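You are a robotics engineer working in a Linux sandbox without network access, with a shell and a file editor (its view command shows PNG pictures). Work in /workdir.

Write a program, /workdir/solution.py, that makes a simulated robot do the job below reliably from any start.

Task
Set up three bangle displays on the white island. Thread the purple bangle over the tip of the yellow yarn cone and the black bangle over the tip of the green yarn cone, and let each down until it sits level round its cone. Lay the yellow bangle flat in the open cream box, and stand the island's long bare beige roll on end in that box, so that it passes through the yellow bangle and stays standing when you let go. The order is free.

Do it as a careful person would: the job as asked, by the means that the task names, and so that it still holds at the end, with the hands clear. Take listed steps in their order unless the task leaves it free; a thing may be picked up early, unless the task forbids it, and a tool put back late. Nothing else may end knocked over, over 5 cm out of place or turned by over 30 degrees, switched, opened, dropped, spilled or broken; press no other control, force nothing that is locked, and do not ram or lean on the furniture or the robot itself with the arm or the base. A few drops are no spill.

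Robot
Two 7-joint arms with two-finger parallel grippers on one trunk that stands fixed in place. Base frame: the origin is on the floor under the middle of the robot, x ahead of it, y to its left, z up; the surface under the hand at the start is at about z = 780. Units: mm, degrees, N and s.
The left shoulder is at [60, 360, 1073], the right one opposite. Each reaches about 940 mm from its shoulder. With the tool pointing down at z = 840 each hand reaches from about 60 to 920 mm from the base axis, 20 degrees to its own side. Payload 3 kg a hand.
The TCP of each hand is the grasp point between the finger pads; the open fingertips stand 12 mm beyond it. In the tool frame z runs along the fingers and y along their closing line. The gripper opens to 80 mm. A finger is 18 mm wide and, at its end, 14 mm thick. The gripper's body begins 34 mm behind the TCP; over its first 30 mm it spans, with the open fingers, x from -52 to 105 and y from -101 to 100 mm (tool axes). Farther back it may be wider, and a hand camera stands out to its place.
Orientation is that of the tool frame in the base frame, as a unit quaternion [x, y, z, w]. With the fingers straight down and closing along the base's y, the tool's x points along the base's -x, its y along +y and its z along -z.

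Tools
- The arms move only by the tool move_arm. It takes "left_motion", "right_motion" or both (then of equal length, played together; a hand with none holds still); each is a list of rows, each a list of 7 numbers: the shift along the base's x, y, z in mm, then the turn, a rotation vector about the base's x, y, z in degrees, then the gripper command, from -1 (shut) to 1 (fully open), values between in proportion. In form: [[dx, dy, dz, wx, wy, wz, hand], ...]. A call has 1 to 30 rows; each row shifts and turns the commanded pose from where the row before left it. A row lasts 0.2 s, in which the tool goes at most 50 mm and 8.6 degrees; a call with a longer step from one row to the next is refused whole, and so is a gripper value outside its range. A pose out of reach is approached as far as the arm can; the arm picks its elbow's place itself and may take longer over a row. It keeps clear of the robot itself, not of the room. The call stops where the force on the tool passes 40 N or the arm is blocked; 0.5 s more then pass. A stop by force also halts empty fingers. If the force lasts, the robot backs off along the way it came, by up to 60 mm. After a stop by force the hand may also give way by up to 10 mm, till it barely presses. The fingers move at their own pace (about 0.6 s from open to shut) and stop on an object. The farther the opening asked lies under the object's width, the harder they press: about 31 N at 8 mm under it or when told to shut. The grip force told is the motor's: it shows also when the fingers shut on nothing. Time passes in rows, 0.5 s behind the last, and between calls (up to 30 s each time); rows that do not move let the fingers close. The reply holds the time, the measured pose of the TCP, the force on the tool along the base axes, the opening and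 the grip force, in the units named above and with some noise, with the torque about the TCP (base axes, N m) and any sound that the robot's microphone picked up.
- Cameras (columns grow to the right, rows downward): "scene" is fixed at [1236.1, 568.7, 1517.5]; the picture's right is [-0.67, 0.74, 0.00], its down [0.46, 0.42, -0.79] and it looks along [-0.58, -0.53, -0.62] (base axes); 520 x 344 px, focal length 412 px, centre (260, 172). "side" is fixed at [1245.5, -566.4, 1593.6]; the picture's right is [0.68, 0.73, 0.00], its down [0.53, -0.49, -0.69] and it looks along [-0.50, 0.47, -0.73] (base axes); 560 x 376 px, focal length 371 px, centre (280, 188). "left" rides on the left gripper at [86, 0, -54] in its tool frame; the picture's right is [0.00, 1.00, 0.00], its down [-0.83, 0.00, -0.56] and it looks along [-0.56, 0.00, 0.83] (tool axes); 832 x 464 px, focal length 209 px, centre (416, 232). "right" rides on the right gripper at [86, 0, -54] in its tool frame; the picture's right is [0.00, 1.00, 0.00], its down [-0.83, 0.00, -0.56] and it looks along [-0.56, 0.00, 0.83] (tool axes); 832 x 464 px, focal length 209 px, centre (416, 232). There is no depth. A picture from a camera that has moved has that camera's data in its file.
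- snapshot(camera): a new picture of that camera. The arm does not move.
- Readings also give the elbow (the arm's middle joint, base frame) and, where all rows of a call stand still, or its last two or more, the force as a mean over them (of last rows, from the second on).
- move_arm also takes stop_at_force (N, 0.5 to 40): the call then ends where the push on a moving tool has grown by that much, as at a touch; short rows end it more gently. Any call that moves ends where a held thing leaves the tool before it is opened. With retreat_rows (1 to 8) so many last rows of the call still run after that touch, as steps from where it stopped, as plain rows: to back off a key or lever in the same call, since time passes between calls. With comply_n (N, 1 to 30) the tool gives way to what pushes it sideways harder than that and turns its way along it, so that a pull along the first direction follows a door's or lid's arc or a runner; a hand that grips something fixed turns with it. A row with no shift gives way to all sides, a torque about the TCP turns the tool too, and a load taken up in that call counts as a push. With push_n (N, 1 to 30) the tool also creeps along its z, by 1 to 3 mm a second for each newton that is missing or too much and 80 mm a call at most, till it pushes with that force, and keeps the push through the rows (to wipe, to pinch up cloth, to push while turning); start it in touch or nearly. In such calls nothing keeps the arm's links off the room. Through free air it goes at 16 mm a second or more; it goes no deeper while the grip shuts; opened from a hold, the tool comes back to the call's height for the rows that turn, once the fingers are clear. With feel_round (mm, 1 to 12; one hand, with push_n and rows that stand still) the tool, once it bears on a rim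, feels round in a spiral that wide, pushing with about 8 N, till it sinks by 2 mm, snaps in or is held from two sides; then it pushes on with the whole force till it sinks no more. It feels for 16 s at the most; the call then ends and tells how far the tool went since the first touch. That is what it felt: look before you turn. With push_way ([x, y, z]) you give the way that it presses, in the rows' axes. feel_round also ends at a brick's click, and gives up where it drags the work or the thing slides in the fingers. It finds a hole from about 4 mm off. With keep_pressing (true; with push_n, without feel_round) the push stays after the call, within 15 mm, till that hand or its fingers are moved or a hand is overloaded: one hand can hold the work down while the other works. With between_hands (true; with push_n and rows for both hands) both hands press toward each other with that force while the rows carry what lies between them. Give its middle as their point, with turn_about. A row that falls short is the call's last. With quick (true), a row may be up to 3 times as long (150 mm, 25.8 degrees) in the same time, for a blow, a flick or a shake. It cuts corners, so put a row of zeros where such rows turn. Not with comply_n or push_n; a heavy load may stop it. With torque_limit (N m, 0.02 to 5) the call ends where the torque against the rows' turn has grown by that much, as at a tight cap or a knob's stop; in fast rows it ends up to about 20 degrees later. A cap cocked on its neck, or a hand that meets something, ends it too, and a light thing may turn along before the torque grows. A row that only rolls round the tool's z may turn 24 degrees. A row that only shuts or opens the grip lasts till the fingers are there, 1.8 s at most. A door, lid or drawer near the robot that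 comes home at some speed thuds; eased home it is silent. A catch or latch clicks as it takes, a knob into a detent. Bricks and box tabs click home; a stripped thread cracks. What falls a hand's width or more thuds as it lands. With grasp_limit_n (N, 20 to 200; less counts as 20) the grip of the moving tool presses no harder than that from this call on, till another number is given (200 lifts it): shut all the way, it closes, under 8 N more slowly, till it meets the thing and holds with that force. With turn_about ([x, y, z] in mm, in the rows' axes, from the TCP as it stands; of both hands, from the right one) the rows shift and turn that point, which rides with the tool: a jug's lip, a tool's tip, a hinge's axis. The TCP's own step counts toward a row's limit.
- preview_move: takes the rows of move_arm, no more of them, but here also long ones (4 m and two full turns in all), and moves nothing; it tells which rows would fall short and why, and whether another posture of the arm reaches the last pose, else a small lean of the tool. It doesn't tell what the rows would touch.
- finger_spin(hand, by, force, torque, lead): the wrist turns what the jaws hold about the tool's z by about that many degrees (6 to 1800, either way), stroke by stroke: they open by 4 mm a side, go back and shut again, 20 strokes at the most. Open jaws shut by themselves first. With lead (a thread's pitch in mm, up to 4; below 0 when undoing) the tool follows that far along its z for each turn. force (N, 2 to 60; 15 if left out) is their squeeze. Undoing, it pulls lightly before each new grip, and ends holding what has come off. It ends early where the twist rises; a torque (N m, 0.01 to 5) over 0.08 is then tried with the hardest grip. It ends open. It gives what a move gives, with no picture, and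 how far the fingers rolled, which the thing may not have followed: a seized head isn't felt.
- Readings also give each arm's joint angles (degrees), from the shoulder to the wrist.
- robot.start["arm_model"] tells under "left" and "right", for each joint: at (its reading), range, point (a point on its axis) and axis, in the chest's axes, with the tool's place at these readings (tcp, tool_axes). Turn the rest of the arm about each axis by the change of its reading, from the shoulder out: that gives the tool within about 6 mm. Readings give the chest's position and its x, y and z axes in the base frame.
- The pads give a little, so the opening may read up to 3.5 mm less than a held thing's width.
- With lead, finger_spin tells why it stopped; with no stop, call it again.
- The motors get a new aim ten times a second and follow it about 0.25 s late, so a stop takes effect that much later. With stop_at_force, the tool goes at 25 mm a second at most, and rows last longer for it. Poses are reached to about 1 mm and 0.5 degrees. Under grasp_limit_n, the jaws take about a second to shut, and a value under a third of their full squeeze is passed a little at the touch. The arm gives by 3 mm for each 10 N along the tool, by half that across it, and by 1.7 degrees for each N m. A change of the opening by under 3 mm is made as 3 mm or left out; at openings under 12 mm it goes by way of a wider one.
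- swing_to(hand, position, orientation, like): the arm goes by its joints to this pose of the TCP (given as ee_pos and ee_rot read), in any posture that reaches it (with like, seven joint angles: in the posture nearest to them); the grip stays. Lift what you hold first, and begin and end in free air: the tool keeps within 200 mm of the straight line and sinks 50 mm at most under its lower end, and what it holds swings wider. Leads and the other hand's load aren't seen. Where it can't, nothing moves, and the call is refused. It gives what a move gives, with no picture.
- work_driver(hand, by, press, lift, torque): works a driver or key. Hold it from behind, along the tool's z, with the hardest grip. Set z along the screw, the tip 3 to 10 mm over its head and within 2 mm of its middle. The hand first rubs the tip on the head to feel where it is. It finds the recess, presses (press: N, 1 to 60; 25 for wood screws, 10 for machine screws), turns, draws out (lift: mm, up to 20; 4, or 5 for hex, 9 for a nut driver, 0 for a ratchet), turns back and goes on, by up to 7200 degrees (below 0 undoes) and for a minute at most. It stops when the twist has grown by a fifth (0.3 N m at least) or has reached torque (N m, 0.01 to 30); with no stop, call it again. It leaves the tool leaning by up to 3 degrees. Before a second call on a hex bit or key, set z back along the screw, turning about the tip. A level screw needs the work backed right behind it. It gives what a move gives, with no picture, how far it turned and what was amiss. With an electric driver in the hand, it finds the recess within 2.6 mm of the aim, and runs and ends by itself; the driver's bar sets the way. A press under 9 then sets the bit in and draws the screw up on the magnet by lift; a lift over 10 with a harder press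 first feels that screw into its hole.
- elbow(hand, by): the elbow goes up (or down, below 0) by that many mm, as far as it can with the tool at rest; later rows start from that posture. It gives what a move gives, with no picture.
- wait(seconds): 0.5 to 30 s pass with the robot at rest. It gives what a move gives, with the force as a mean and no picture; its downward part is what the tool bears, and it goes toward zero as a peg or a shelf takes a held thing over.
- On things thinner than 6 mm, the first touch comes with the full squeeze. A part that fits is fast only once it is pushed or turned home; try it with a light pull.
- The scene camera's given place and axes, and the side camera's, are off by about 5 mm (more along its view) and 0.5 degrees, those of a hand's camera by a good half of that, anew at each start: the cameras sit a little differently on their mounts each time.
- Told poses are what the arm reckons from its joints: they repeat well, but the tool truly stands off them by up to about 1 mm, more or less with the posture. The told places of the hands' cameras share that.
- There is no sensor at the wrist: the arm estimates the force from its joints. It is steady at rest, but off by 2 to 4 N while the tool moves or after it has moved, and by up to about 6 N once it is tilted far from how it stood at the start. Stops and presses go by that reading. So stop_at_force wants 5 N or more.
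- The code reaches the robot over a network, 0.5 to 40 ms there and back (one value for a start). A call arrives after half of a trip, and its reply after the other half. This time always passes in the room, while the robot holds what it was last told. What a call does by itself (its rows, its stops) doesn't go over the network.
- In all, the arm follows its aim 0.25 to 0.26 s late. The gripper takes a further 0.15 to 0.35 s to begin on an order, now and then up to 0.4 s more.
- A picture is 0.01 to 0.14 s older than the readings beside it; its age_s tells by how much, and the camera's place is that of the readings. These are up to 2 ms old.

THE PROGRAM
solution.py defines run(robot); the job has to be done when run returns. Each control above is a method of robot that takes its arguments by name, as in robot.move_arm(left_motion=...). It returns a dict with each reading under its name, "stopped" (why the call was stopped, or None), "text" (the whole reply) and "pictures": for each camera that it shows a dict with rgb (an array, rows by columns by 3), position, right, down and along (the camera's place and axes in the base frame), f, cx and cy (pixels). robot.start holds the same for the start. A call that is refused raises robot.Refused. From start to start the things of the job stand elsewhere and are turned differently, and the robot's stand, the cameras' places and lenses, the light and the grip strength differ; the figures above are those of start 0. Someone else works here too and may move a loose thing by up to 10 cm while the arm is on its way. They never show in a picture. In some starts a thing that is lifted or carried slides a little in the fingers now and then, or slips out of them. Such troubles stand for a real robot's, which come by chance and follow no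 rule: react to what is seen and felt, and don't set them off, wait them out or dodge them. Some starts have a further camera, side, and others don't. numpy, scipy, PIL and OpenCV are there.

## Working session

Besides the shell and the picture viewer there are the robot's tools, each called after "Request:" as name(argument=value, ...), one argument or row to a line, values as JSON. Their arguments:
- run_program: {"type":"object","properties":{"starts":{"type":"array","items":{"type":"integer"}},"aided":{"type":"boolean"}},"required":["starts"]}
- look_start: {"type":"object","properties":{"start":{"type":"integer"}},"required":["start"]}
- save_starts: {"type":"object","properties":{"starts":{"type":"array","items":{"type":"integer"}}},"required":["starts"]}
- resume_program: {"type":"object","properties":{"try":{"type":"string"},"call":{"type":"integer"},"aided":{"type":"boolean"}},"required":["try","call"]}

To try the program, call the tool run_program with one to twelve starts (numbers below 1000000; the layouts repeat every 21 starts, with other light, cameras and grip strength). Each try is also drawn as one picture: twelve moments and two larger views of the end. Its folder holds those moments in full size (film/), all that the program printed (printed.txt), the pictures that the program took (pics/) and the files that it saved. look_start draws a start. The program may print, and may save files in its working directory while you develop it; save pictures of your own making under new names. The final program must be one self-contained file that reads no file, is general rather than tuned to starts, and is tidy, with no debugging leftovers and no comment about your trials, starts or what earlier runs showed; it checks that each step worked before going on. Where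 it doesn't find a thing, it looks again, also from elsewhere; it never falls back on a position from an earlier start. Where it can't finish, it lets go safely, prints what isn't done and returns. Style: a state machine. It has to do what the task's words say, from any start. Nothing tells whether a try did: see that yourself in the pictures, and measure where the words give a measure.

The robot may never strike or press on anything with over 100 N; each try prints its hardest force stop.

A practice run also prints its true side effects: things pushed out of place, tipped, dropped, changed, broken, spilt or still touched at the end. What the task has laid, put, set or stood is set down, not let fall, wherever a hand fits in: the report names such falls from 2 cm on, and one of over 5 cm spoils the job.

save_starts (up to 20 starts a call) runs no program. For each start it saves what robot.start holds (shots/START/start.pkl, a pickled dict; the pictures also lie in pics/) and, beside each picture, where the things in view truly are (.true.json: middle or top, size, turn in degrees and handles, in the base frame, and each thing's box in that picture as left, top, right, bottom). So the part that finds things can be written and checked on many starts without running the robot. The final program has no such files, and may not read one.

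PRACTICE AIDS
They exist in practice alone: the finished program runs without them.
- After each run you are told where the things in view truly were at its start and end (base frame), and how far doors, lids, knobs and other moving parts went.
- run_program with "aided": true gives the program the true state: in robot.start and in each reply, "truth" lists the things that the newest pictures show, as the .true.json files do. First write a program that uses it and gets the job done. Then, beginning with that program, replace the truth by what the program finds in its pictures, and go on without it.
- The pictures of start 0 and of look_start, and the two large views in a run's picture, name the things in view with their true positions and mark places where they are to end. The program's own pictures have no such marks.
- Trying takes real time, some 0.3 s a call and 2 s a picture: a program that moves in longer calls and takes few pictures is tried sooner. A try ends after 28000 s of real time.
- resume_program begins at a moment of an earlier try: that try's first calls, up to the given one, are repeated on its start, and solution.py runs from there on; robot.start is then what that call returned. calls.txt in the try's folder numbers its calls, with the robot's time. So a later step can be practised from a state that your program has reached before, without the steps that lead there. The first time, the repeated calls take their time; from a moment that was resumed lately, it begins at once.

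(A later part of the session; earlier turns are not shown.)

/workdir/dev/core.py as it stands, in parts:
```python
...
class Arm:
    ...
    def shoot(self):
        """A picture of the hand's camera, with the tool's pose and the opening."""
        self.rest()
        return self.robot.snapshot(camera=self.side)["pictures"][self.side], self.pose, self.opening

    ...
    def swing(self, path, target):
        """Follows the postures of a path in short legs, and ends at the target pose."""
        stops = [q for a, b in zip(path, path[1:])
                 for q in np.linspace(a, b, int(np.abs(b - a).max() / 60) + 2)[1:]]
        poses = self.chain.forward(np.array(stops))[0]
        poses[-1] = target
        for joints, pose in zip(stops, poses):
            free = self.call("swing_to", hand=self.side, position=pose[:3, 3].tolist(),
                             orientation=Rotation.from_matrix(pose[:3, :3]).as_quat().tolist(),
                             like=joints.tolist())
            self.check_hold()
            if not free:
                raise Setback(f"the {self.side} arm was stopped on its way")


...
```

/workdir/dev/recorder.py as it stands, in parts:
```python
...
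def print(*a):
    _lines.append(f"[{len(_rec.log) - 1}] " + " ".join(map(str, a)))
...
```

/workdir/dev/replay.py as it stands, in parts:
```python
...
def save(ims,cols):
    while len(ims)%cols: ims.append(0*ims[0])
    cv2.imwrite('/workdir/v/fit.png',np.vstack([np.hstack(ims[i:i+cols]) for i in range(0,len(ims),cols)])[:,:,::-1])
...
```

Request:
run_program(
  starts=[387,388,389,390,391,392,393,394,395,396],
)

```text
start 387: the program ran to its end; ended at 286 s after 204 calls; force stops 0; side effects: none; picture: runs/037_start387/film.png
truly, at the start (base frame, mm): bangle middle [719.0, 230.0, 788.0], turned 57.0 degrees; yarn cone middle [839.0, 223.0, 847.0], turned 146.0 degrees; bangle middle [627.0, -202.0, 788.0], turned -26.0 degrees; yarn cone middle [682.0, -379.0, 847.0], turned -69.0 degrees; bangle middle [525.0, 345.0, 788.0], turned 92.0 degrees; small gift box middle [789.0, -6.0, 802.0], turned 159.0 degrees; bracelet roll middle [540.0, 18.0, 801.0], turned -141.0 degrees; bangle middle [580.0, -310.0, 788.0], turned -90.0 degrees; leather tab middle [730.0, -520.0, 782.0], turned -84.0 degrees
truly, at the end (base frame, mm): bangle middle [839.0, 224.0, 878.0], turned 52.0 degrees; yarn cone middle [839.0, 224.0, 847.0], turned 146.0 degrees; bangle middle [682.0, -380.0, 878.0], turned -43.0 degrees; yarn cone middle [682.0, -380.0, 847.0], turned -70.0 degrees; bangle middle [791.0, -5.0, 792.0], turned -11.0 degrees; small gift box middle [789.0, -6.0, 802.0], turned 159.0 degrees; bracelet roll middle [791.0, -8.0, 919.0], turned 101.0 degrees; snap press lever middle [888.0, -540.0, 1100.0], turned to -0.0 degrees (shut 0.0, open 48.0)
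truly, parts that move: snap press lever turns from 0 (shut) to 48 (open) degrees: -0 at the start, -0 to -0 on the way, -0 at the end; snap press ram slides from 0 (shut) to 40 (open) mm: -0 at the start, -0 to -0 on the way, -0 at the end; island bracelet drawer slides from 0 (shut) to 336 (open) mm: 0 at the start, 0 to 0 on the way, 0 at the end; island shell drawer slides from 0 (shut) to 336 (open) mm: 0 at the start, 0 to 0 on the way, 0 at the end; hat stretcher crank turns from 0 (shut) to 360 (open) degrees: 0 at the start, 0 to 0 on the way, 0 at the end; island ribbon drawer slides from 0 (shut) to 336 (open) mm: 0 at the start, 0 to 0 on the way, 0 at the end
Done: the purple bangle level round the yellow cone.
Done: the black bangle level round the green cone.
Done: the yellow bangle flat in the box.
Done: the roll on end in the box, through the yellow bangle.

start 388: the program ran to its end; ended at 297 s after 212 calls; force stops 0; side effects: none; picture: runs/037_start388/film.png
truly, at the start (base frame, mm): bangle middle [665.0, 466.0, 788.0], turned 83.0 degrees; yarn cone middle [635.0, 315.0, 847.0], turned -36.0 degrees; bangle middle [526.0, -487.0, 788.0], turned 51.0 degrees; yarn cone middle [739.0, -425.0, 847.0], turned -74.0 degrees; bangle middle [673.0, 192.0, 788.0], turned -147.0 degrees; small gift box middle [651.0, 20.0, 802.0], turned -23.0 degrees; bracelet roll middle [698.0, -142.0, 801.0], turned -2.0 degrees; bangle middle [529.0, -350.0, 788.0], turned -90.0 degrees; sunglasses middle [909.0, 2.0, 804.0], turned -78.0 degrees; island bracelet drawer middle [616.0, 408.0, 653.0], slid to 0.0 (shut 0.0, open 336.0); snap press lever middle [888.0, -540.0, 1100.0], turned to -0.0 degrees (shut 0.0, open 48.0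); bead bracelet middle [982.0, 126.0, 784.0], turned -50.0 degrees
truly, at the end (base frame, mm): bangle middle [635.0, 314.0, 876.0], turned 68.0 degrees; yarn cone middle [635.0, 314.0, 847.0], turned -37.0 degrees; bangle middle [739.0, -425.0, 878.0], turned 81.0 degrees; yarn cone middle [739.0, -425.0, 847.0], turned -74.0 degrees; bangle middle [653.0, 93.0, 792.0], turned -148.0 degrees; small gift box middle [653.0, 91.0, 802.0], turned -23.0 degrees; bracelet roll middle [654.0, 94.0, 919.0], turned -138.0 degrees; snap press lever middle [888.0, -540.0, 1100.0], turned to -0.0 degrees (shut 0.0, open 48.0)
truly, parts that move: island bracelet drawer slides from 0 (shut) to 336 (open) mm: 0 at the start, 0 to 0 on the way, 0 at the end; snap press lever turns from 0 (shut) to 48 (open) degrees: -0 at the start, -0 to -0 on the way, -0 at the end; snap press ram slides from 0 (shut) to 40 (open) mm: -0 at the start, -0 to -0 on the way, -0 at the end; island shell drawer slides from 0 (shut) to 336 (open) mm: 0 at the start, 0 to 0 on the way, 0 at the end; island ribbon drawer slides from 0 (shut) to 336 (open) mm: 0 at the start, 0 to 0 on the way, 0 at the end; hat stretcher crank turns from 0 (shut) to 360 (open) degrees: 0 at the start, 0 to 0 on the way, 0 at the end; hat stretcher block slides from -22 (shut) to 0 (open) mm: 0 at the start, 0 to 0 on the way, 0 at the end
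Done: the purple bangle level round the yellow cone.
Done: the black bangle level round the green cone.
Done: the yellow bangle flat in the box.
Done: the roll on end in the box, through the yellow bangle.

start 389: the program ran to its end; ended at 291 s after 206 calls; force stops 0; side effects: none; picture: runs/037_start389/film.png
truly, at the start (base frame, mm): bangle middle [842.0, 312.0, 788.0], turned 100.0 degrees; yarn cone middle [709.0, 173.0, 847.0], turned 179.0 degrees; bangle middle [638.0, -128.0, 788.0], turned -83.0 degrees; yarn cone middle [924.0, -425.0, 847.0], turned 127.0 degrees; bangle middle [542.0, 287.0, 788.0], turned -24.0 degrees; small gift box middle [571.0, -273.0, 802.0], turned 173.0 degrees; bracelet roll middle [471.0, -228.0, 801.0], turned -89.0 degrees; bangle middle [580.0, -430.0, 788.0], turned -90.0 degrees
truly, at the end (base frame, mm): bangle middle [709.0, 173.0, 878.0], turned 68.0 degrees; yarn cone middle [709.0, 173.0, 847.0], turned 179.0 degrees; bangle middle [924.0, -425.0, 877.0], turned -85.0 degrees; yarn cone middle [924.0, -425.0, 847.0], turned 127.0 degrees; bangle middle [571.0, -273.0, 792.0], turned 172.0 degrees; small gift box middle [571.0, -273.0, 802.0], turned 173.0 degrees; bracelet roll middle [572.0, -270.0, 919.0], turned 152.0 degrees; snap press lever middle [888.0, -590.0, 1100.0], turned to -0.0 degrees (shut 0.0, open 48.0)
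truly, parts that move: snap press lever turns from 0 (shut) to 48 (open) degrees: -0 at the start, -0 to -0 on the way, -0 at the end; snap press ram slides from 0 (shut) to 40 (open) mm: -0 at the start, -0 to -0 on the way, -0 at the end; island bracelet drawer slides from 0 (shut) to 336 (open) mm: 0 at the start, 0 to 0 on the way, 0 at the end; island shell drawer slides from 0 (shut) to 336 (open) mm: 0 at the start, 0 to 0 on the way, 0 at the end; hat stretcher crank turns from 0 (shut) to 360 (open) degrees: 0 at the start, 0 to 0 on the way, 0 at the end; hat stretcher block slides from -22 (shut) to 0 (open) mm: 0 at the start, 0 to 0 on the way, 0 at the end; hat stretcher nut slides from -1 (shut) to 26 (open) mm: 0 at the start, 0 to 0 on the way, 0 at the end; island ribbon drawer slides from 0 (shut) to 336 (open) mm: 0 at the start, 0 to 0 on the way, 0 at the end
Done: the purple bangle level round the yellow cone.
Done: the black bangle level round the green cone.
Done: the yellow bangle flat in the box.
Done: the roll on end in the box, through the yellow bangle.

start 390: the program ran to its end; ended at 288 s after 206 calls; force stops 0; side effects: none; picture: runs/037_start390/film.png
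truly, at the start (base frame, mm): bangle middle [667.0, 330.0, 788.0], turned 14.0 degrees; yarn cone middle [861.0, 149.0, 847.0], turned 131.0 degrees; bangle middle [875.0, -374.0, 788.0], turned -30.0 degrees; yarn cone middle [845.0, -536.0, 847.0], turned 24.0 degrees; bangle middle [501.0, 35.0, 788.0], turned 28.0 degrees; small gift box middle [855.0, -184.0, 802.0], turned 10.0 degrees; bracelet roll middle [571.0, -183.0, 801.0], turned 100.0 degrees; bangle middle [621.0, -450.0, 788.0], turned -90.0 degrees
truly, at the end (base frame, mm): bangle middle [861.0, 149.0, 876.0], turned -35.0 degrees; yarn cone middle [861.0, 149.0, 847.0], turned 130.0 degrees; bangle middle [845.0, -535.0, 877.0], turned -127.0 degrees; yarn cone middle [846.0, -536.0, 847.0], turned 23.0 degrees; bangle middle [857.0, -185.0, 792.0], turned 43.0 degrees; small gift box middle [855.0, -184.0, 802.0], turned 10.0 degrees; bracelet roll middle [858.0, -185.0, 919.0], turned 125.0 degrees
truly, parts that move: snap press lever turns from 0 (shut) to 48 (open) degrees: -0 at the start, -0 to -0 on the way, -0 at the end; snap press ram slides from 0 (shut) to 40 (open) mm: -0 at the start, -0 to -0 on the way, -0 at the end; island bracelet drawer slides from 0 (shut) to 336 (open) mm: 0 at the start, 0 to 0 on the way, 0 at the end; island shell drawer slides from 0 (shut) to 336 (open) mm: 0 at the start, 0 to 0 on the way, 0 at the end; hat stretcher crank turns from 0 (shut) to 360 (open) degrees: 0 at the start, 0 to 0 on the way, 0 at the end; hat stretcher block slides from -22 (shut) to 0 (open) mm: 0 at the start, 0 to 0 on the way, 0 at the end; hat stretcher nut slides from -1 (shut) to 26 (open) mm: 0 at the start, 0 to 0 on the way, 0 at the end
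Done: the purple bangle level round the yellow cone.
Done: the black bangle level round the green cone.
Done: the yellow bangle flat in the box.
Done: the roll on end in the box, through the yellow bangle.

start 391: the program ran to its end; ended at 432 s after 295 calls; force stops 0; side effects: none; picture: runs/037_start391/film.png
truly, at the start (base frame, mm): bangle middle [780.0, 336.0, 788.0], turned -86.0 degrees; yarn cone middle [635.0, 288.0, 847.0], turned -161.0 degrees; bangle middle [773.0, -119.0, 788.0], turned 8.0 degrees; yarn cone middle [659.0, -144.0, 847.0], turned 84.0 degrees; bangle middle [492.0, 313.0, 788.0], turned -27.0 degrees; small gift box middle [676.0, 17.0, 802.0], turned -169.0 degrees; bracelet roll middle [479.0, 106.0, 801.0], turned 85.0 degrees; bangle middle [530.0, -350.0, 788.0], turned -90.0 degrees; island bracelet drawer middle [616.0, 408.0, 653.0], slid to 0.0 (shut 0.0, open 336.0)
truly, at the end (base frame, mm): bangle middle [635.0, 287.0, 877.0], turned -118.0 degrees; yarn cone middle [635.0, 288.0, 847.0], turned -161.0 degrees; bangle middle [659.0, -143.0, 876.0], turned 38.0 degrees; yarn cone middle [659.0, -143.0, 847.0], turned 83.0 degrees; bangle middle [675.0, 18.0, 792.0], turned -58.0 degrees; small gift box middle [676.0, 17.0, 802.0], turned -169.0 degrees; bracelet roll middle [676.0, 18.0, 919.0], turned -104.0 degrees; snap press lever middle [888.0, -540.0, 1100.0], turned to -0.0 degrees (shut 0.0, open 48.0)
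truly, parts that move: island bracelet drawer slides from 0 (shut) to 336 (open) mm: 0 at the start, 0 to 0 on the way, 0 at the end; snap press lever turns from 0 (shut) to 48 (open) degrees: -0 at the start, -0 to -0 on the way, -0 at the end; snap press ram slides from 0 (shut) to 40 (open) mm: -0 at the start, -0 to -0 on the way, -0 at the end; island shell drawer slides from 0 (shut) to 336 (open) mm: 0 at the start, 0 to 0 on the way, 0 at the end; hat stretcher crank turns from 0 (shut) to 360 (open) degrees: 0 at the start, 0 to 0 on the way, 0 at the end; hat stretcher block slides from -22 (shut) to 0 (open) mm: 0 at the start, 0 to 0 on the way, 0 at the end
Setback: the roll is not in the right hand.
Setback: the roll is not in the right hand.
Done: the purple bangle level round the yellow cone.
Done: the black bangle level round the green cone.
Done: the yellow bangle flat in the box.
Done: the roll on end in the box, through the yellow bangle.

start 392: the program ran to its end; ended at 281 s after 202 calls; force stops 0; side effects: none; picture: runs/037_start392/film.png
truly, at the start (base frame, mm): bangle middle [765.0, 252.0, 788.0], turned -46.0 degrees; yarn cone middle [906.0, 338.0, 847.0], turned -18.0 degrees; bangle middle [586.0, -156.0, 788.0], turned -180.0 degrees; yarn cone middle [834.0, -302.0, 847.0], turned -173.0 degrees; bangle middle [510.0, 113.0, 788.0], turned -149.0 degrees; small gift box middle [774.0, -49.0, 802.0], turned -144.0 degrees; bracelet roll middle [475.0, -100.0, 801.0], turned -95.0 degrees; bangle middle [511.0, -350.0, 788.0], turned -90.0 degrees; snap press lever middle [888.0, -540.0, 1100.0], turned to -0.0 degrees (shut 0.0, open 48.0); island bracelet drawer middle [616.0, 408.0, 653.0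], slid to 0.0 (shut 0.0, open 336.0)
truly, at the end (base frame, mm): bangle middle [906.0, 338.0, 877.0], turned -62.0 degrees; yarn cone middle [906.0, 338.0, 847.0], turned -18.0 degrees; bangle middle [834.0, -301.0, 876.0], turned 128.0 degrees; yarn cone middle [835.0, -301.0, 847.0], turned -172.0 degrees; bangle middle [775.0, -50.0, 792.0], turned 120.0 degrees; small gift box middle [774.0, -49.0, 802.0], turned -144.0 degrees; bracelet roll middle [776.0, -52.0, 919.0], turned -72.0 degrees; snap press lever middle [888.0, -540.0, 1100.0], turned to -0.0 degrees (shut 0.0, open 48.0)
truly, parts that move: snap press lever turns from 0 (shut) to 48 (open) degrees: -0 at the start, -0 to -0 on the way, -0 at the end; island bracelet drawer slides from 0 (shut) to 336 (open) mm: 0 at the start, 0 to 0 on the way, 0 at the end; snap press ram slides from 0 (shut) to 40 (open) mm: -0 at the start, -0 to -0 on the way, -0 at the end; island shell drawer slides from 0 (shut) to 336 (open) mm: 0 at the start, 0 to 0 on the way, 0 at the end; island ribbon drawer slides from 0 (shut) to 336 (open) mm: 0 at the start, 0 to 0 on the way, 0 at the end; hat stretcher crank turns from 0 (shut) to 360 (open) degrees: 0 at the start, 0 to 0 on the way, 0 at the end; hat stretcher block slides from -22 (shut) to 0 (open) mm: 0 at the start, 0 to 0 on the way, 0 at the end; hat stretcher nut slides from -1 (shut) to 26 (open) mm: 0 at the start, 0 to 0 on the way, 0 at the end
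Done: the purple bangle level round the yellow cone.
Done: the black bangle level round the green cone.
Done: the yellow bangle flat in the box.
Done: the roll on end in the box, through the yellow bangle.

start 393: the program ran to its end; ended at 283 s after 194 calls; force stops 0; side effects: none; picture: runs/037_start393/film.png
truly, at the start (base frame, mm): bangle middle [679.0, 195.0, 788.0], turned 108.0 degrees; yarn cone middle [817.0, 254.0, 847.0], turned 82.0 degrees; bangle middle [654.0, -257.0, 788.0], turned -128.0 degrees; yarn cone middle [918.0, -315.0, 847.0], turned -67.0 degrees; bangle middle [644.0, 412.0, 788.0], turned -54.0 degrees; small gift box middle [795.0, 93.0, 802.0], turned -1.0 degrees; bracelet roll middle [446.0, 109.0, 801.0], turned -71.0 degrees; bangle middle [530.0, -297.0, 788.0], turned -90.0 degrees; snap press lever middle [838.0, -440.0, 1100.0], turned to -0.0 degrees (shut 0.0, open 48.0); snap press ram middle [840.0, -440.0, 925.0], slid to -0.0 (shut 0.0, open 40.0); leather tab middle [680.0, -420.0, 782.0], turned -84.0 degrees; leather tab middle [725.0, -420.0, 782.0], turned -90.0 degrees; hat stretcher crank middle [927.0, -195.0, 812.0], turned to 0.0 degrees (shut 0.0, open 360.0); island ribbon drawer middle [566.0, -318.0, 653.0], slid to 0.0 (shut 0.0, open 336.0); earring holder middle [898.0, -60.0, 800.0], turned -100.0 degrees
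truly, at the end (base frame, mm): bangle middle [817.0, 254.0, 878.0], turned 109.0 degrees; yarn cone middle [817.0, 254.0, 847.0], turned 82.0 degrees; bangle middle [919.0, -315.0, 877.0], turned -85.0 degrees; yarn cone middle [919.0, -315.0, 847.0], turned -68.0 degrees; bangle middle [796.0, 94.0, 792.0], turned -83.0 degrees; small gift box middle [795.0, 93.0, 802.0], turned -1.0 degrees; bracelet roll middle [795.0, 94.0, 919.0], turned 96.0 degrees; snap press lever middle [838.0, -440.0, 1100.0], turned to -0.0 degrees (shut 0.0, open 48.0)
truly, parts that move: snap press lever turns from 0 (shut) to 48 (open) degrees: -0 at the start, -0 to -0 on the way, -0 at the end; snap press ram slides from 0 (shut) to 40 (open) mm: -0 at the start, -0 to -0 on the way, -0 at the end; hat stretcher crank turns from 0 (shut) to 360 (open) degrees: 0 at the start, 0 to 0 on the way, 0 at the end; island ribbon drawer slides from 0 (shut) to 336 (open) mm: 0 at the start, 0 to 0 on the way, 0 at the end; island shell drawer slides from 0 (shut) to 336 (open) mm: 0 at the start, 0 to 0 on the way, 0 at the end; island bracelet drawer slides from 0 (shut) to 336 (open) mm: 0 at the start, 0 to 0 on the way, 0 at the end; hat stretcher block slides from -22 (shut) to 0 (open) mm: 0 at the start, 0 to 0 on the way, 0 at the end; hat stretcher nut slides from -1 (shut) to 26 (open) mm: 0 at the start, 0 to 0 on the way, 0 at the end
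Done: the purple bangle level round the yellow cone.
Done: the black bangle level round the green cone.
Done: the yellow bangle flat in the box.
Done: the roll on end in the box, through the yellow bangle.

start 394: the program ran to its end; ended at 328 s after 236 calls; force stops 0; side effects: none; picture: runs/037_start394/film.png
truly, at the start (base frame, mm): bangle middle [654.0, 241.0, 788.0], turned -11.0 degrees; yarn cone middle [942.0, 298.0, 847.0], turned -62.0 degrees; bangle middle [834.0, -221.0, 788.0], turned 96.0 degrees; yarn cone middle [663.0, -292.0, 847.0], turned 70.0 degrees; bangle middle [552.0, 129.0, 788.0], turned 95.0 degrees; small gift box middle [736.0, 76.0, 802.0], turned -1.0 degrees; bracelet roll middle [470.0, 0.0, 801.0], turned -90.0 degrees; bangle middle [490.0, -300.0, 788.0], turned -90.0 degrees; leather tab middle [730.0, -470.0, 782.0], turned -84.0 degrees; snap press lever middle [888.0, -490.0, 1100.0], turned to -0.0 degrees (shut 0.0, open 48.0); leather tab middle [775.0, -470.0, 782.0], turned -90.0 degrees; snap press ram middle [890.0, -490.0, 925.0], slid to -0.0 (shut 0.0, open 40.0); island ribbon drawer middle [616.0, -368.0, 653.0], slid to 0.0 (shut 0.0, open 336.0); sunglasses middle [870.0, 52.0, 804.0], turned -78.0 degrees; island bracelet drawer middle [616.0, 458.0, 653.0], slid to 0.0 (shut 0.0, open 336.0); bead bracelet middle [943.0, 176.0, 784.0], turned -50.0 degrees
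truly, at the end (base frame, mm): bangle middle [942.0, 298.0, 878.0], turned 8.0 degrees; yarn cone middle [942.0, 298.0, 847.0], turned -61.0 degrees; bangle middle [663.0, -293.0, 877.0], turned 71.0 degrees; yarn cone middle [663.0, -293.0, 847.0], turned 71.0 degrees; bangle middle [737.0, 76.0, 792.0], turned 121.0 degrees; small gift box middle [736.0, 76.0, 802.0], turned -1.0 degrees; bracelet roll middle [735.0, 79.0, 919.0], turned -42.0 degrees; snap press lever middle [888.0, -490.0, 1100.0], turned to -0.0 degrees (shut 0.0, open 48.0)
truly, parts that move: snap press lever turns from 0 (shut) to 48 (open) degrees: -0 at the start, -0 to -0 on the way, -0 at the end; snap press ram slides from 0 (shut) to 40 (open) mm: -0 at the start, -0 to -0 on the way, -0 at the end; island ribbon drawer slides from 0 (shut) to 336 (open) mm: 0 at the start, 0 to 0 on the way, 0 at the end; island bracelet drawer slides from 0 (shut) to 336 (open) mm: 0 at the start, 0 to 0 on the way, 0 at the end; island shell drawer slides from 0 (shut) to 336 (open) mm: 0 at the start, 0 to 0 on the way, 0 at the end; hat stretcher crank turns from 0 (shut) to 360 (open) degrees: 0 at the start, 0 to 0 on the way, 0 at the end; hat stretcher block slides from -22 (shut) to 0 (open) mm: 0 at the start, 0 to 0 on the way, 0 at the end
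Setback: the black bangle is not in the right hand.
Done: the purple bangle level round the yellow cone.
Done: the black bangle level round the green cone.
Done: the yellow bangle flat in the box.
Done: the roll on end in the box, through the yellow bangle.

start 395: the program ran to its end; ended at 271 s after 195 calls; force stops 0; side effects: none; picture: runs/037_start395/film.png
truly, at the start (base frame, mm): bangle middle [887.0, 384.0, 788.0], turned 130.0 degrees; yarn cone middle [866.0, 197.0, 847.0], turned -12.0 degrees; bangle middle [752.0, -402.0, 788.0], turned -3.0 degrees; yarn cone middle [715.0, -207.0, 847.0], turned -94.0 degrees; bangle middle [735.0, 99.0, 788.0], turned 106.0 degrees; small gift box middle [837.0, -139.0, 802.0], turned -171.0 degrees; bracelet roll middle [607.0, -156.0, 801.0], turned 96.0 degrees; bangle middle [610.0, -350.0, 788.0], turned -90.0 degrees; island bracelet drawer middle [616.0, 408.0, 653.0], slid to 0.0 (shut 0.0, open 336.0)
truly, at the end (base frame, mm): bangle middle [866.0, 197.0, 878.0], turned 127.0 degrees; yarn cone middle [866.0, 197.0, 847.0], turned -12.0 degrees; bangle middle [715.0, -207.0, 876.0], turned 26.0 degrees; yarn cone middle [715.0, -207.0, 847.0], turned -94.0 degrees; bangle middle [837.0, -141.0, 792.0], turned 89.0 degrees; small gift box middle [837.0, -139.0, 802.0], turned -171.0 degrees; bracelet roll middle [837.0, -145.0, 919.0], turned -94.0 degrees; snap press lever middle [888.0, -540.0, 1100.0], turned to -0.0 degrees (shut 0.0, open 48.0)
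truly, parts that move: island bracelet drawer slides from 0 (shut) to 336 (open) mm: 0 at the start, 0 to 0 on the way, 0 at the end; snap press lever turns from 0 (shut) to 48 (open) degrees: -0 at the start, -0 to -0 on the way, -0 at the end; snap press ram slides from 0 (shut) to 40 (open) mm: -0 at the start, -0 to -0 on the way, -0 at the end; island shell drawer slides from 0 (shut) to 336 (open) mm: 0 at the start, 0 to 0 on the way, 0 at the end; hat stretcher crank turns from 0 (shut) to 360 (open) degrees: 0 at the start, 0 to 0 on the way, 0 at the end; island ribbon drawer slides from 0 (shut) to 336 (open) mm: 0 at the start, 0 to 0 on the way, 0 at the end; hat stretcher block slides from -22 (shut) to 0 (open) mm: 0 at the start, 0 to 0 on the way, 0 at the end
Done: the purple bangle level round the yellow cone.
Done: the black bangle level round the green cone.
Done: the yellow bangle flat in the box.
Done: the roll on end in the box, through the yellow bangle.

start 396: the program ran to its end; ended at 273 s after 191 calls; force stops 0; side effects: none; picture: runs/037_start396/film.png
truly, at the start (base frame, mm): bangle middle [796.0, 176.0, 788.0], turned 180.0 degrees; yarn cone middle [871.0, -40.0, 847.0], turned -165.0 degrees; bangle middle [868.0, -428.0, 788.0], turned 0.0 degrees; yarn cone middle [660.0, -249.0, 847.0], turned -105.0 degrees; bangle middle [634.0, 279.0, 788.0], turned 158.0 degrees; small gift box middle [723.0, -28.0, 802.0], turned 7.0 degrees; bracelet roll middle [497.0, -245.0, 801.0], turned -81.0 degrees; bangle middle [580.0, -444.0, 788.0], turned -90.0 degrees; snap press lever middle [888.0, -590.0, 1100.0], turned to -0.0 degrees (shut 0.0, open 48.0)
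truly, at the end (base frame, mm): bangle middle [872.0, -40.0, 878.0], turned 157.0 degrees; yarn cone middle [872.0, -40.0, 847.0], turned -166.0 degrees; bangle middle [660.0, -250.0, 876.0], turned -17.0 degrees; yarn cone middle [660.0, -250.0, 847.0], turned -107.0 degrees; bangle middle [724.0, -26.0, 792.0], turned 168.0 degrees; small gift box middle [723.0, -28.0, 802.0], turned 7.0 degrees; bracelet roll middle [722.0, -23.0, 919.0], turned 122.0 degrees; snap press lever middle [888.0, -590.0, 1100.0], turned to -0.0 degrees (shut 0.0, open 48.0)
truly, parts that move: snap press lever turns from 0 (shut) to 48 (open) degrees: -0 at the start, -0 to -0 on the way, -0 at the end; snap press ram slides from 0 (shut) to 40 (open) mm: -0 at the start, -0 to -0 on the way, -0 at the end; island bracelet drawer slides from 0 (shut) to 336 (open) mm: 0 at the start, 0 to 0 on the way, 0 at the end; island shell drawer slides from 0 (shut) to 336 (open) mm: 0 at the start, 0 to 0 on the way, 0 at the end; hat stretcher crank turns from 0 (shut) to 360 (open) degrees: 0 at the start, 0 to 0 on the way, 0 at the end; hat stretcher block slides from -22 (shut) to 0 (open) mm: 0 at the start, 0 to 0 on the way, 0 at the end; hat stretcher nut slides from -1 (shut) to 26 (open) mm: 0 at the start, 0 to 0 on the way, 0 at the end
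Done: the purple bangle level round the yellow cone.
Done: the black bangle level round the green cone.
Done: the yellow bangle flat in the box.
Done: the roll on end in the box, through the yellow bangle.
```

```bash
cd /workdir && ls runs/037_start391/film && python3 - <<'EOF'
import glob
from PIL import Image, ImageDraw
runs = sorted(glob.glob('runs/034_start*')) + sorted(glob.glob('runs/037_start*'))
tiles=[]
for r in runs:
    fs = sorted(f for f in glob.glob(r+'/pics/*scene.png'))
    im = Image.open(fs[-1]).convert('RGB')
    ImageDraw.Draw(im).text((4,4), r[-3:], fill=(255,0,0))
    tiles.append(im)
print([t.size for t in tiles])
for name, part in (('a', tiles[:12]), ('b', tiles[12:])):
    W,H=520,344
    sheet=Image.new('RGB',(3*W,((len(part)+2)//3)*H))
    for i,t in enumerate(part):
        sheet.paste(t.resize((W,H)),((i%3)*W,(i//3)*H))
    sheet.save(f'dev/ends_{name}.png')
EOF
for s in 391 394; do awk '{printf "%s:%s ", $1, $4} END {print ""}' runs/037_start$s/calls.txt | sed 's/move_arm/M/g; s/swing_to/S/g; s/snapshot/p/g; s/wait/w/g'; echo; done; for d in runs/034_* runs/037_*; do echo $d $(grep -c '^Done' $d/printed.txt) $(grep Setback $d/printed.txt | tr '\n' ' '); done
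```

```text
00_0s.png
01_22s.png
02_40s.png
03_69s.png
04_95s.png
05_119s.png
06_151s.png
07_192s.png
08_237s.png
09_308s.png
10_373s.png
11_432s.png
[(520, 344), (520, 344), (520, 344), (520, 344), (520, 344), (520, 344), (520, 344), (520, 344), (520, 344), (520, 344), (520, 344), (520, 344), (520, 344), (520, 344), (520, 344), (520, 344), (520, 344), (520, 344), (520, 344), (520, 344), (520, 344)]
1:M 2:M 3:S 4:S 5:S 6:w 7:p 8:S 9:S 10:w 11:p 12:S 13:w 14:p 15:S 16:S 17:S 18:w 19:p 20:S 21:w 22:p 23:S 24:S 25:w 26:p 27:p 28:p 29:S 30:S 31:S 32:S 33:S 34:w 35:p 36:M 37:w 38:p 39:M 40:w 41:p 42:M 43:M 44:M 45:w 46:p 47:S 48:S 49:w 50:p 51:M 52:M 53:w 54:p 55:M 56:M 57:w 58:p 59:M 60:M 61:M 62:w 63:p 64:S 65:S 66:S 67:S 68:S 69:S 70:S 71:S 72:S 73:S 74:w 75:p 76:M 77:w 78:p 79:M 80:S 81:w 82:p 83:M 84:w 85:p 86:M 87:w 88:p 89:M 90:M 91:M 92:w 93:p 94:S 95:S 96:w 97:p 98:M 99:M 100:w 101:p 102:M 103:M 104:w 105:p 106:M 107:M 108:M 109:w 110:p 111:S 112:S 113:S 114:S 115:M 116:S 117:S 118:S 119:w 120:p 121:M 122:w 123:p 124:M 125:M 126:M 127:w 128:p 129:S 130:S 131:w 132:p 133:M 134:M 135:w 136:p 137:M 138:M 139:w 140:p 141:M 142:M 143:w 144:p 145:S 146:S 147:S 148:M 149:M 150:S 151:S 152:S 153:S 154:w 155:p 156:M 157:w 158:p 159:M 160:M 161:M 162:w 163:M 164:S 165:S 166:S 167:M 168:S 169:S 170:w 171:p 172:S 173:w 174:p 175:S 176:w 177:p 178:S 179:S 180:w 181:p 182:S 183:w 184:p 185:S 186:S 187:w 188:p 189:p 190:p 191:M 192:S 193:S 194:S 195:w 196:p 197:M 198:w 199:p 200:M 201:M 202:M 203:w 204:M 205:S 206:S 207:S 208:M 209:S 210:S 211:w 212:p 213:S 214:w 215:p 216:S 217:w 218:p 219:S 220:S 221:w 222:p 223:S 224:S 225:w 226:p 227:S 228:w 229:p 230:p 231:p 232:M 233:S 234:S 235:S 236:w 237:p 238:M 239:w 240:p 241:M 242:M 243:M 244:S 245:S 246:S 247:S 248:S 249:S 250:S 251:w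 252:p 253:M 254:M 255:w 256:p 257:M 258:M 259:w 260:p 261:M 262:M 263:M 264:w 265:p 266:S 267:S 268:S 269:S 270:S 271:S 272:S 273:S 274:S 275:w 276:p 277:S 278:S 279:w 280:p 281:S 282:w 283:p 284:S 285:w 286:p 287:S 288:S 289:w 290:p 291:S 292:w 293:p 294:p 295:p 

1:M 2:M 3:S 4:S 5:S 6:w 7:p 8:S 9:w 10:p 11:S 12:w 13:p 14:S 15:S 16:S 17:w 18:p 19:S 20:S 21:w 22:p 23:S 24:w 25:p 26:p 27:p 28:S 29:S 30:S 31:w 32:p 33:M 34:w 35:p 36:M 37:w 38:p 39:M 40:M 41:M 42:w 43:p 44:S 45:S 46:w 47:p 48:M 49:M 50:w 51:p 52:M 53:M 54:w 55:p 56:M 57:M 58:M 59:w 60:p 61:S 62:S 63:S 64:S 65:w 66:p 67:M 68:w 69:p 70:M 71:w 72:p 73:M 74:M 75:M 76:w 77:M 78:S 79:S 80:S 81:M 82:S 83:w 84:p 85:S 86:w 87:p 88:S 89:w 90:p 91:S 92:S 93:w 94:p 95:S 96:w 97:p 98:S 99:S 100:w 101:p 102:p 103:p 104:S 105:S 106:S 107:w 108:p 109:M 110:w 111:p 112:M 113:w 114:p 115:M 116:M 117:M 118:w 119:p 120:S 121:S 122:w 123:p 124:M 125:M 126:w 127:p 128:M 129:M 130:w 131:p 132:M 133:M 134:M 135:w 136:p 137:S 138:S 139:S 140:M 141:S 142:w 143:p 144:M 145:w 146:p 147:M 148:M 149:M 150:w 151:p 152:S 153:S 154:w 155:p 156:M 157:M 158:w 159:p 160:M 161:w 162:p 163:M 164:M 165:w 166:p 167:M 168:M 169:w 170:p 171:S 172:S 173:M 174:M 175:S 176:S 177:S 178:w 179:p 180:M 181:w 182:p 183:M 184:M 185:M 186:S 187:S 188:S 189:S 190:S 191:S 192:S 193:w 194:p 195:M 196:M 197:w 198:p 199:M 200:M 201:w 202:p 203:M 204:M 205:M 206:w 207:p 208:S 209:S 210:S 211:S 212:S 213:S 214:S 215:S 216:S 217:w 218:p 219:S 220:w 221:p 222:S 223:w 224:p 225:S 226:S 227:w 228:p 229:S 230:w 231:p 232:S 233:w 234:p 235:p 236:p 

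runs/034_start376 4 Setback: the left hand stopped short of its aim.
runs/034_start377 4
runs/034_start378 4 Setback: what is left cannot be seen or reached. Setback: there is no clear way for the right arm. Setback: the right hand stopped short of its aim.
runs/034_start379 4
runs/034_start380 4
runs/034_start381 4
runs/034_start382 4
runs/034_start383 4 Setback: the roll is not in the right hand.
runs/034_start384 4
runs/034_start385 4
runs/034_start386 4
runs/037_start387 4
runs/037_start388 4
runs/037_start389 4
runs/037_start390 4
runs/037_start391 4 Setback: the roll is not in the right hand. Setback: the roll is not in the right hand.
runs/037_start392 4
runs/037_start393 4
runs/037_start394 4 Setback: the black bangle is not in the right hand.
runs/037_start395 4
runs/037_start396 4
```

View /workdir/dev/ends_a.png

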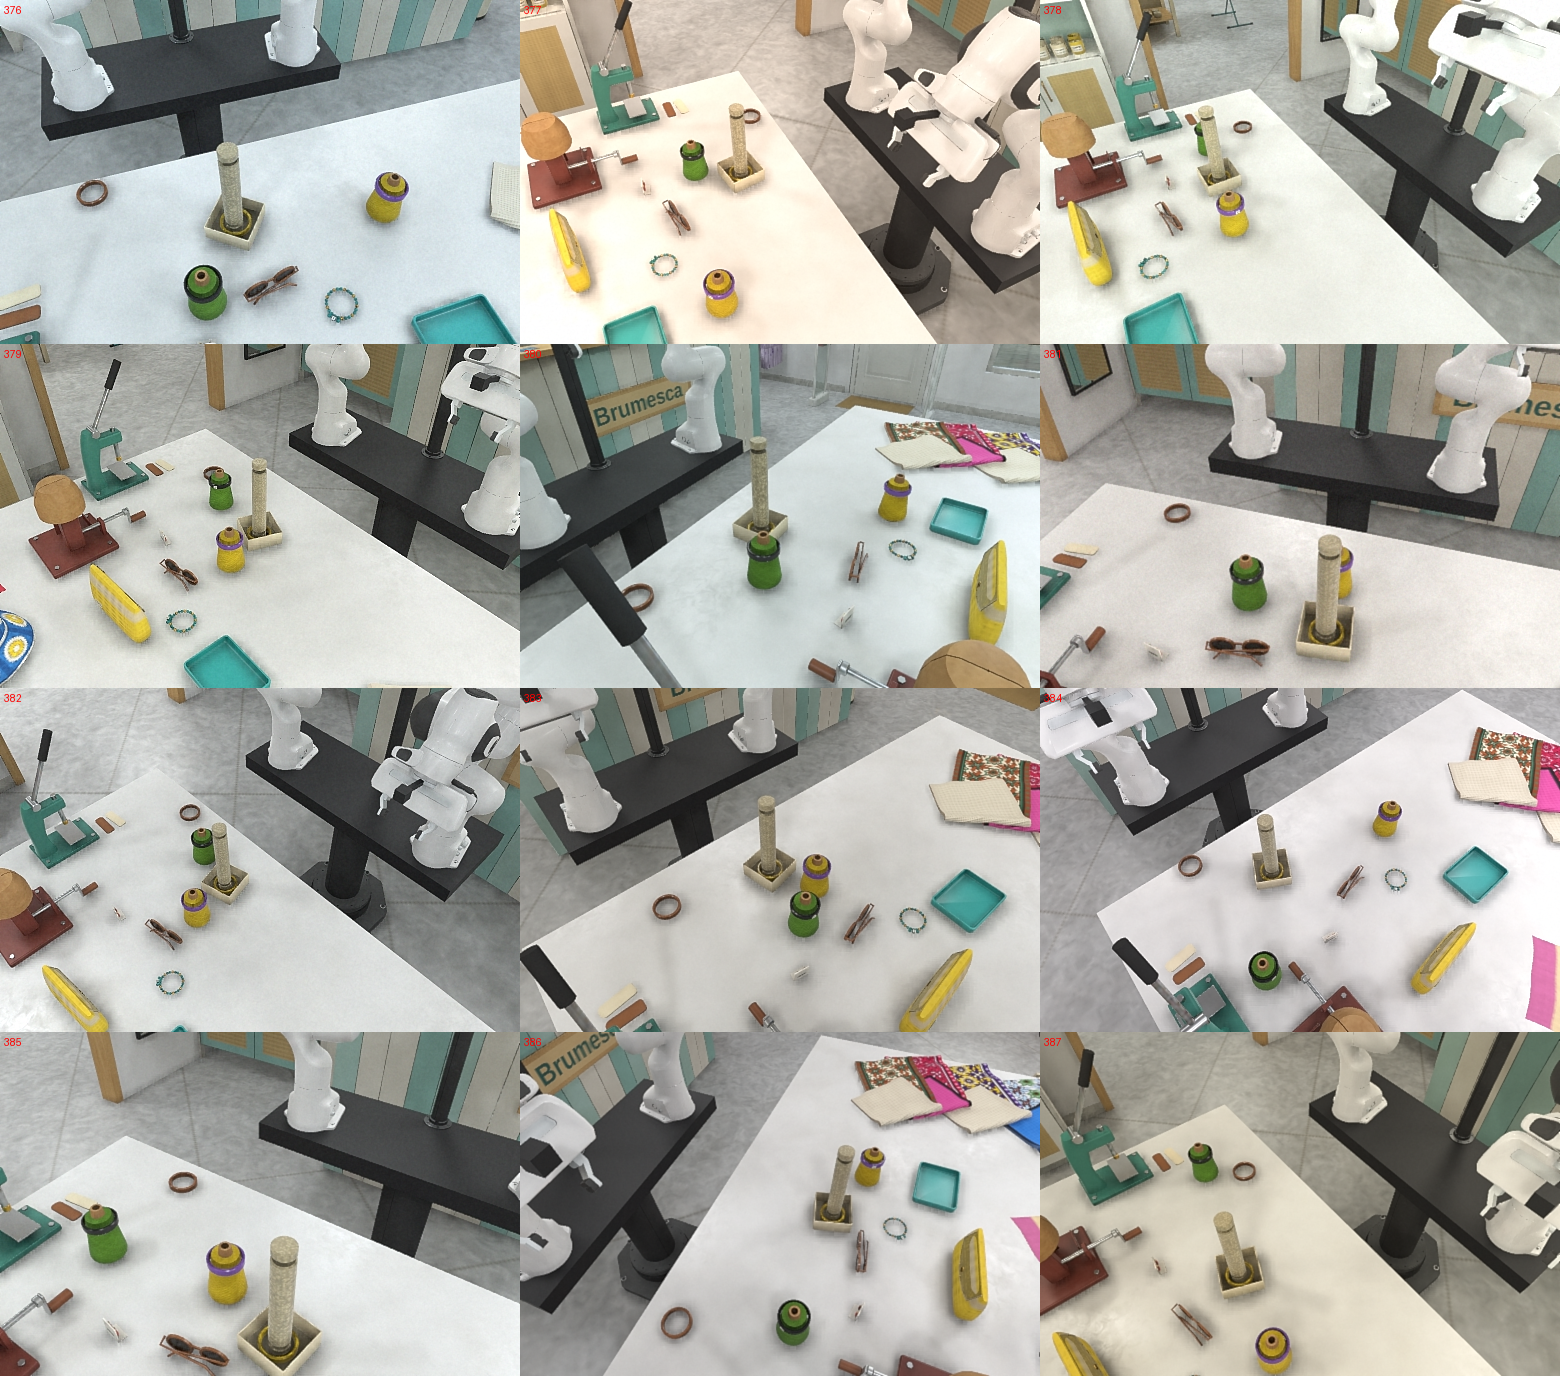

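View /workdir/dev/ends_b.png

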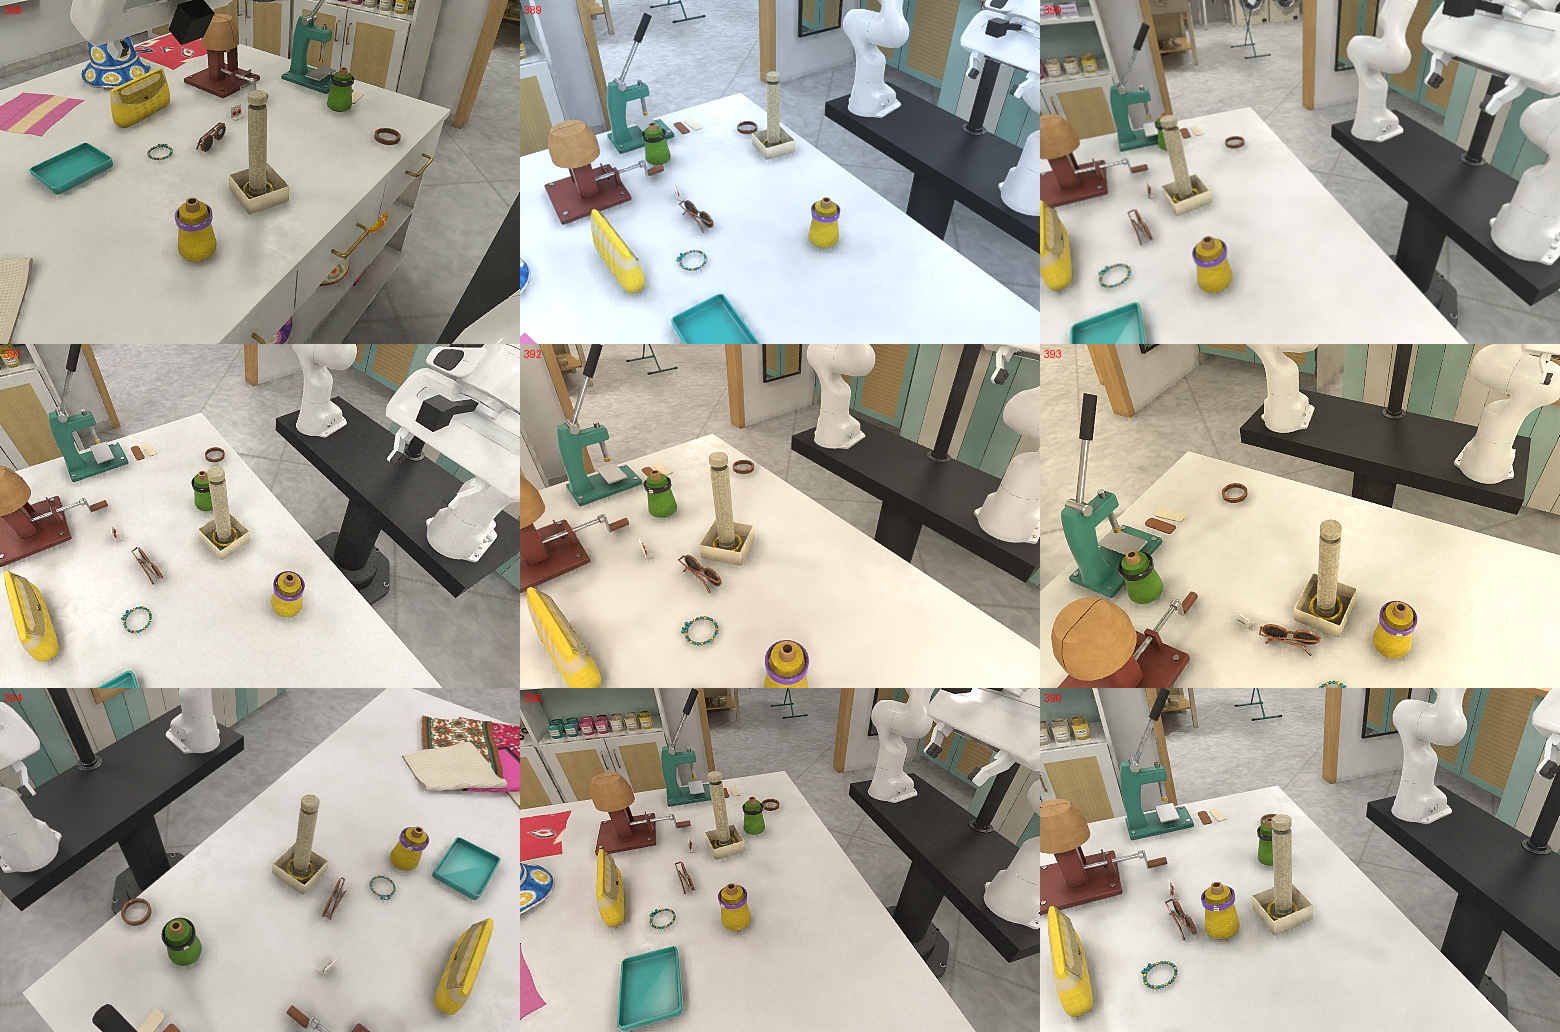

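```bash
cd /workdir && md5sum solution.py dev/final_v3.py runs/037_start396/solution.py && grep -nE "open\(|truth|pickle|imwrite|np\.(save|load)" solution.py; python3 -c "import ast;ast.parse(open('/workdir/solution.py').read());print('ok')"
```

```text
0c1d0b2bacd4b5519adedcb88b851781  solution.py
0c1d0b2bacd4b5519adedcb88b851781  dev/final_v3.py
0c1d0b2bacd4b5519adedcb88b851781  runs/037_start396/solution.py
ok
```

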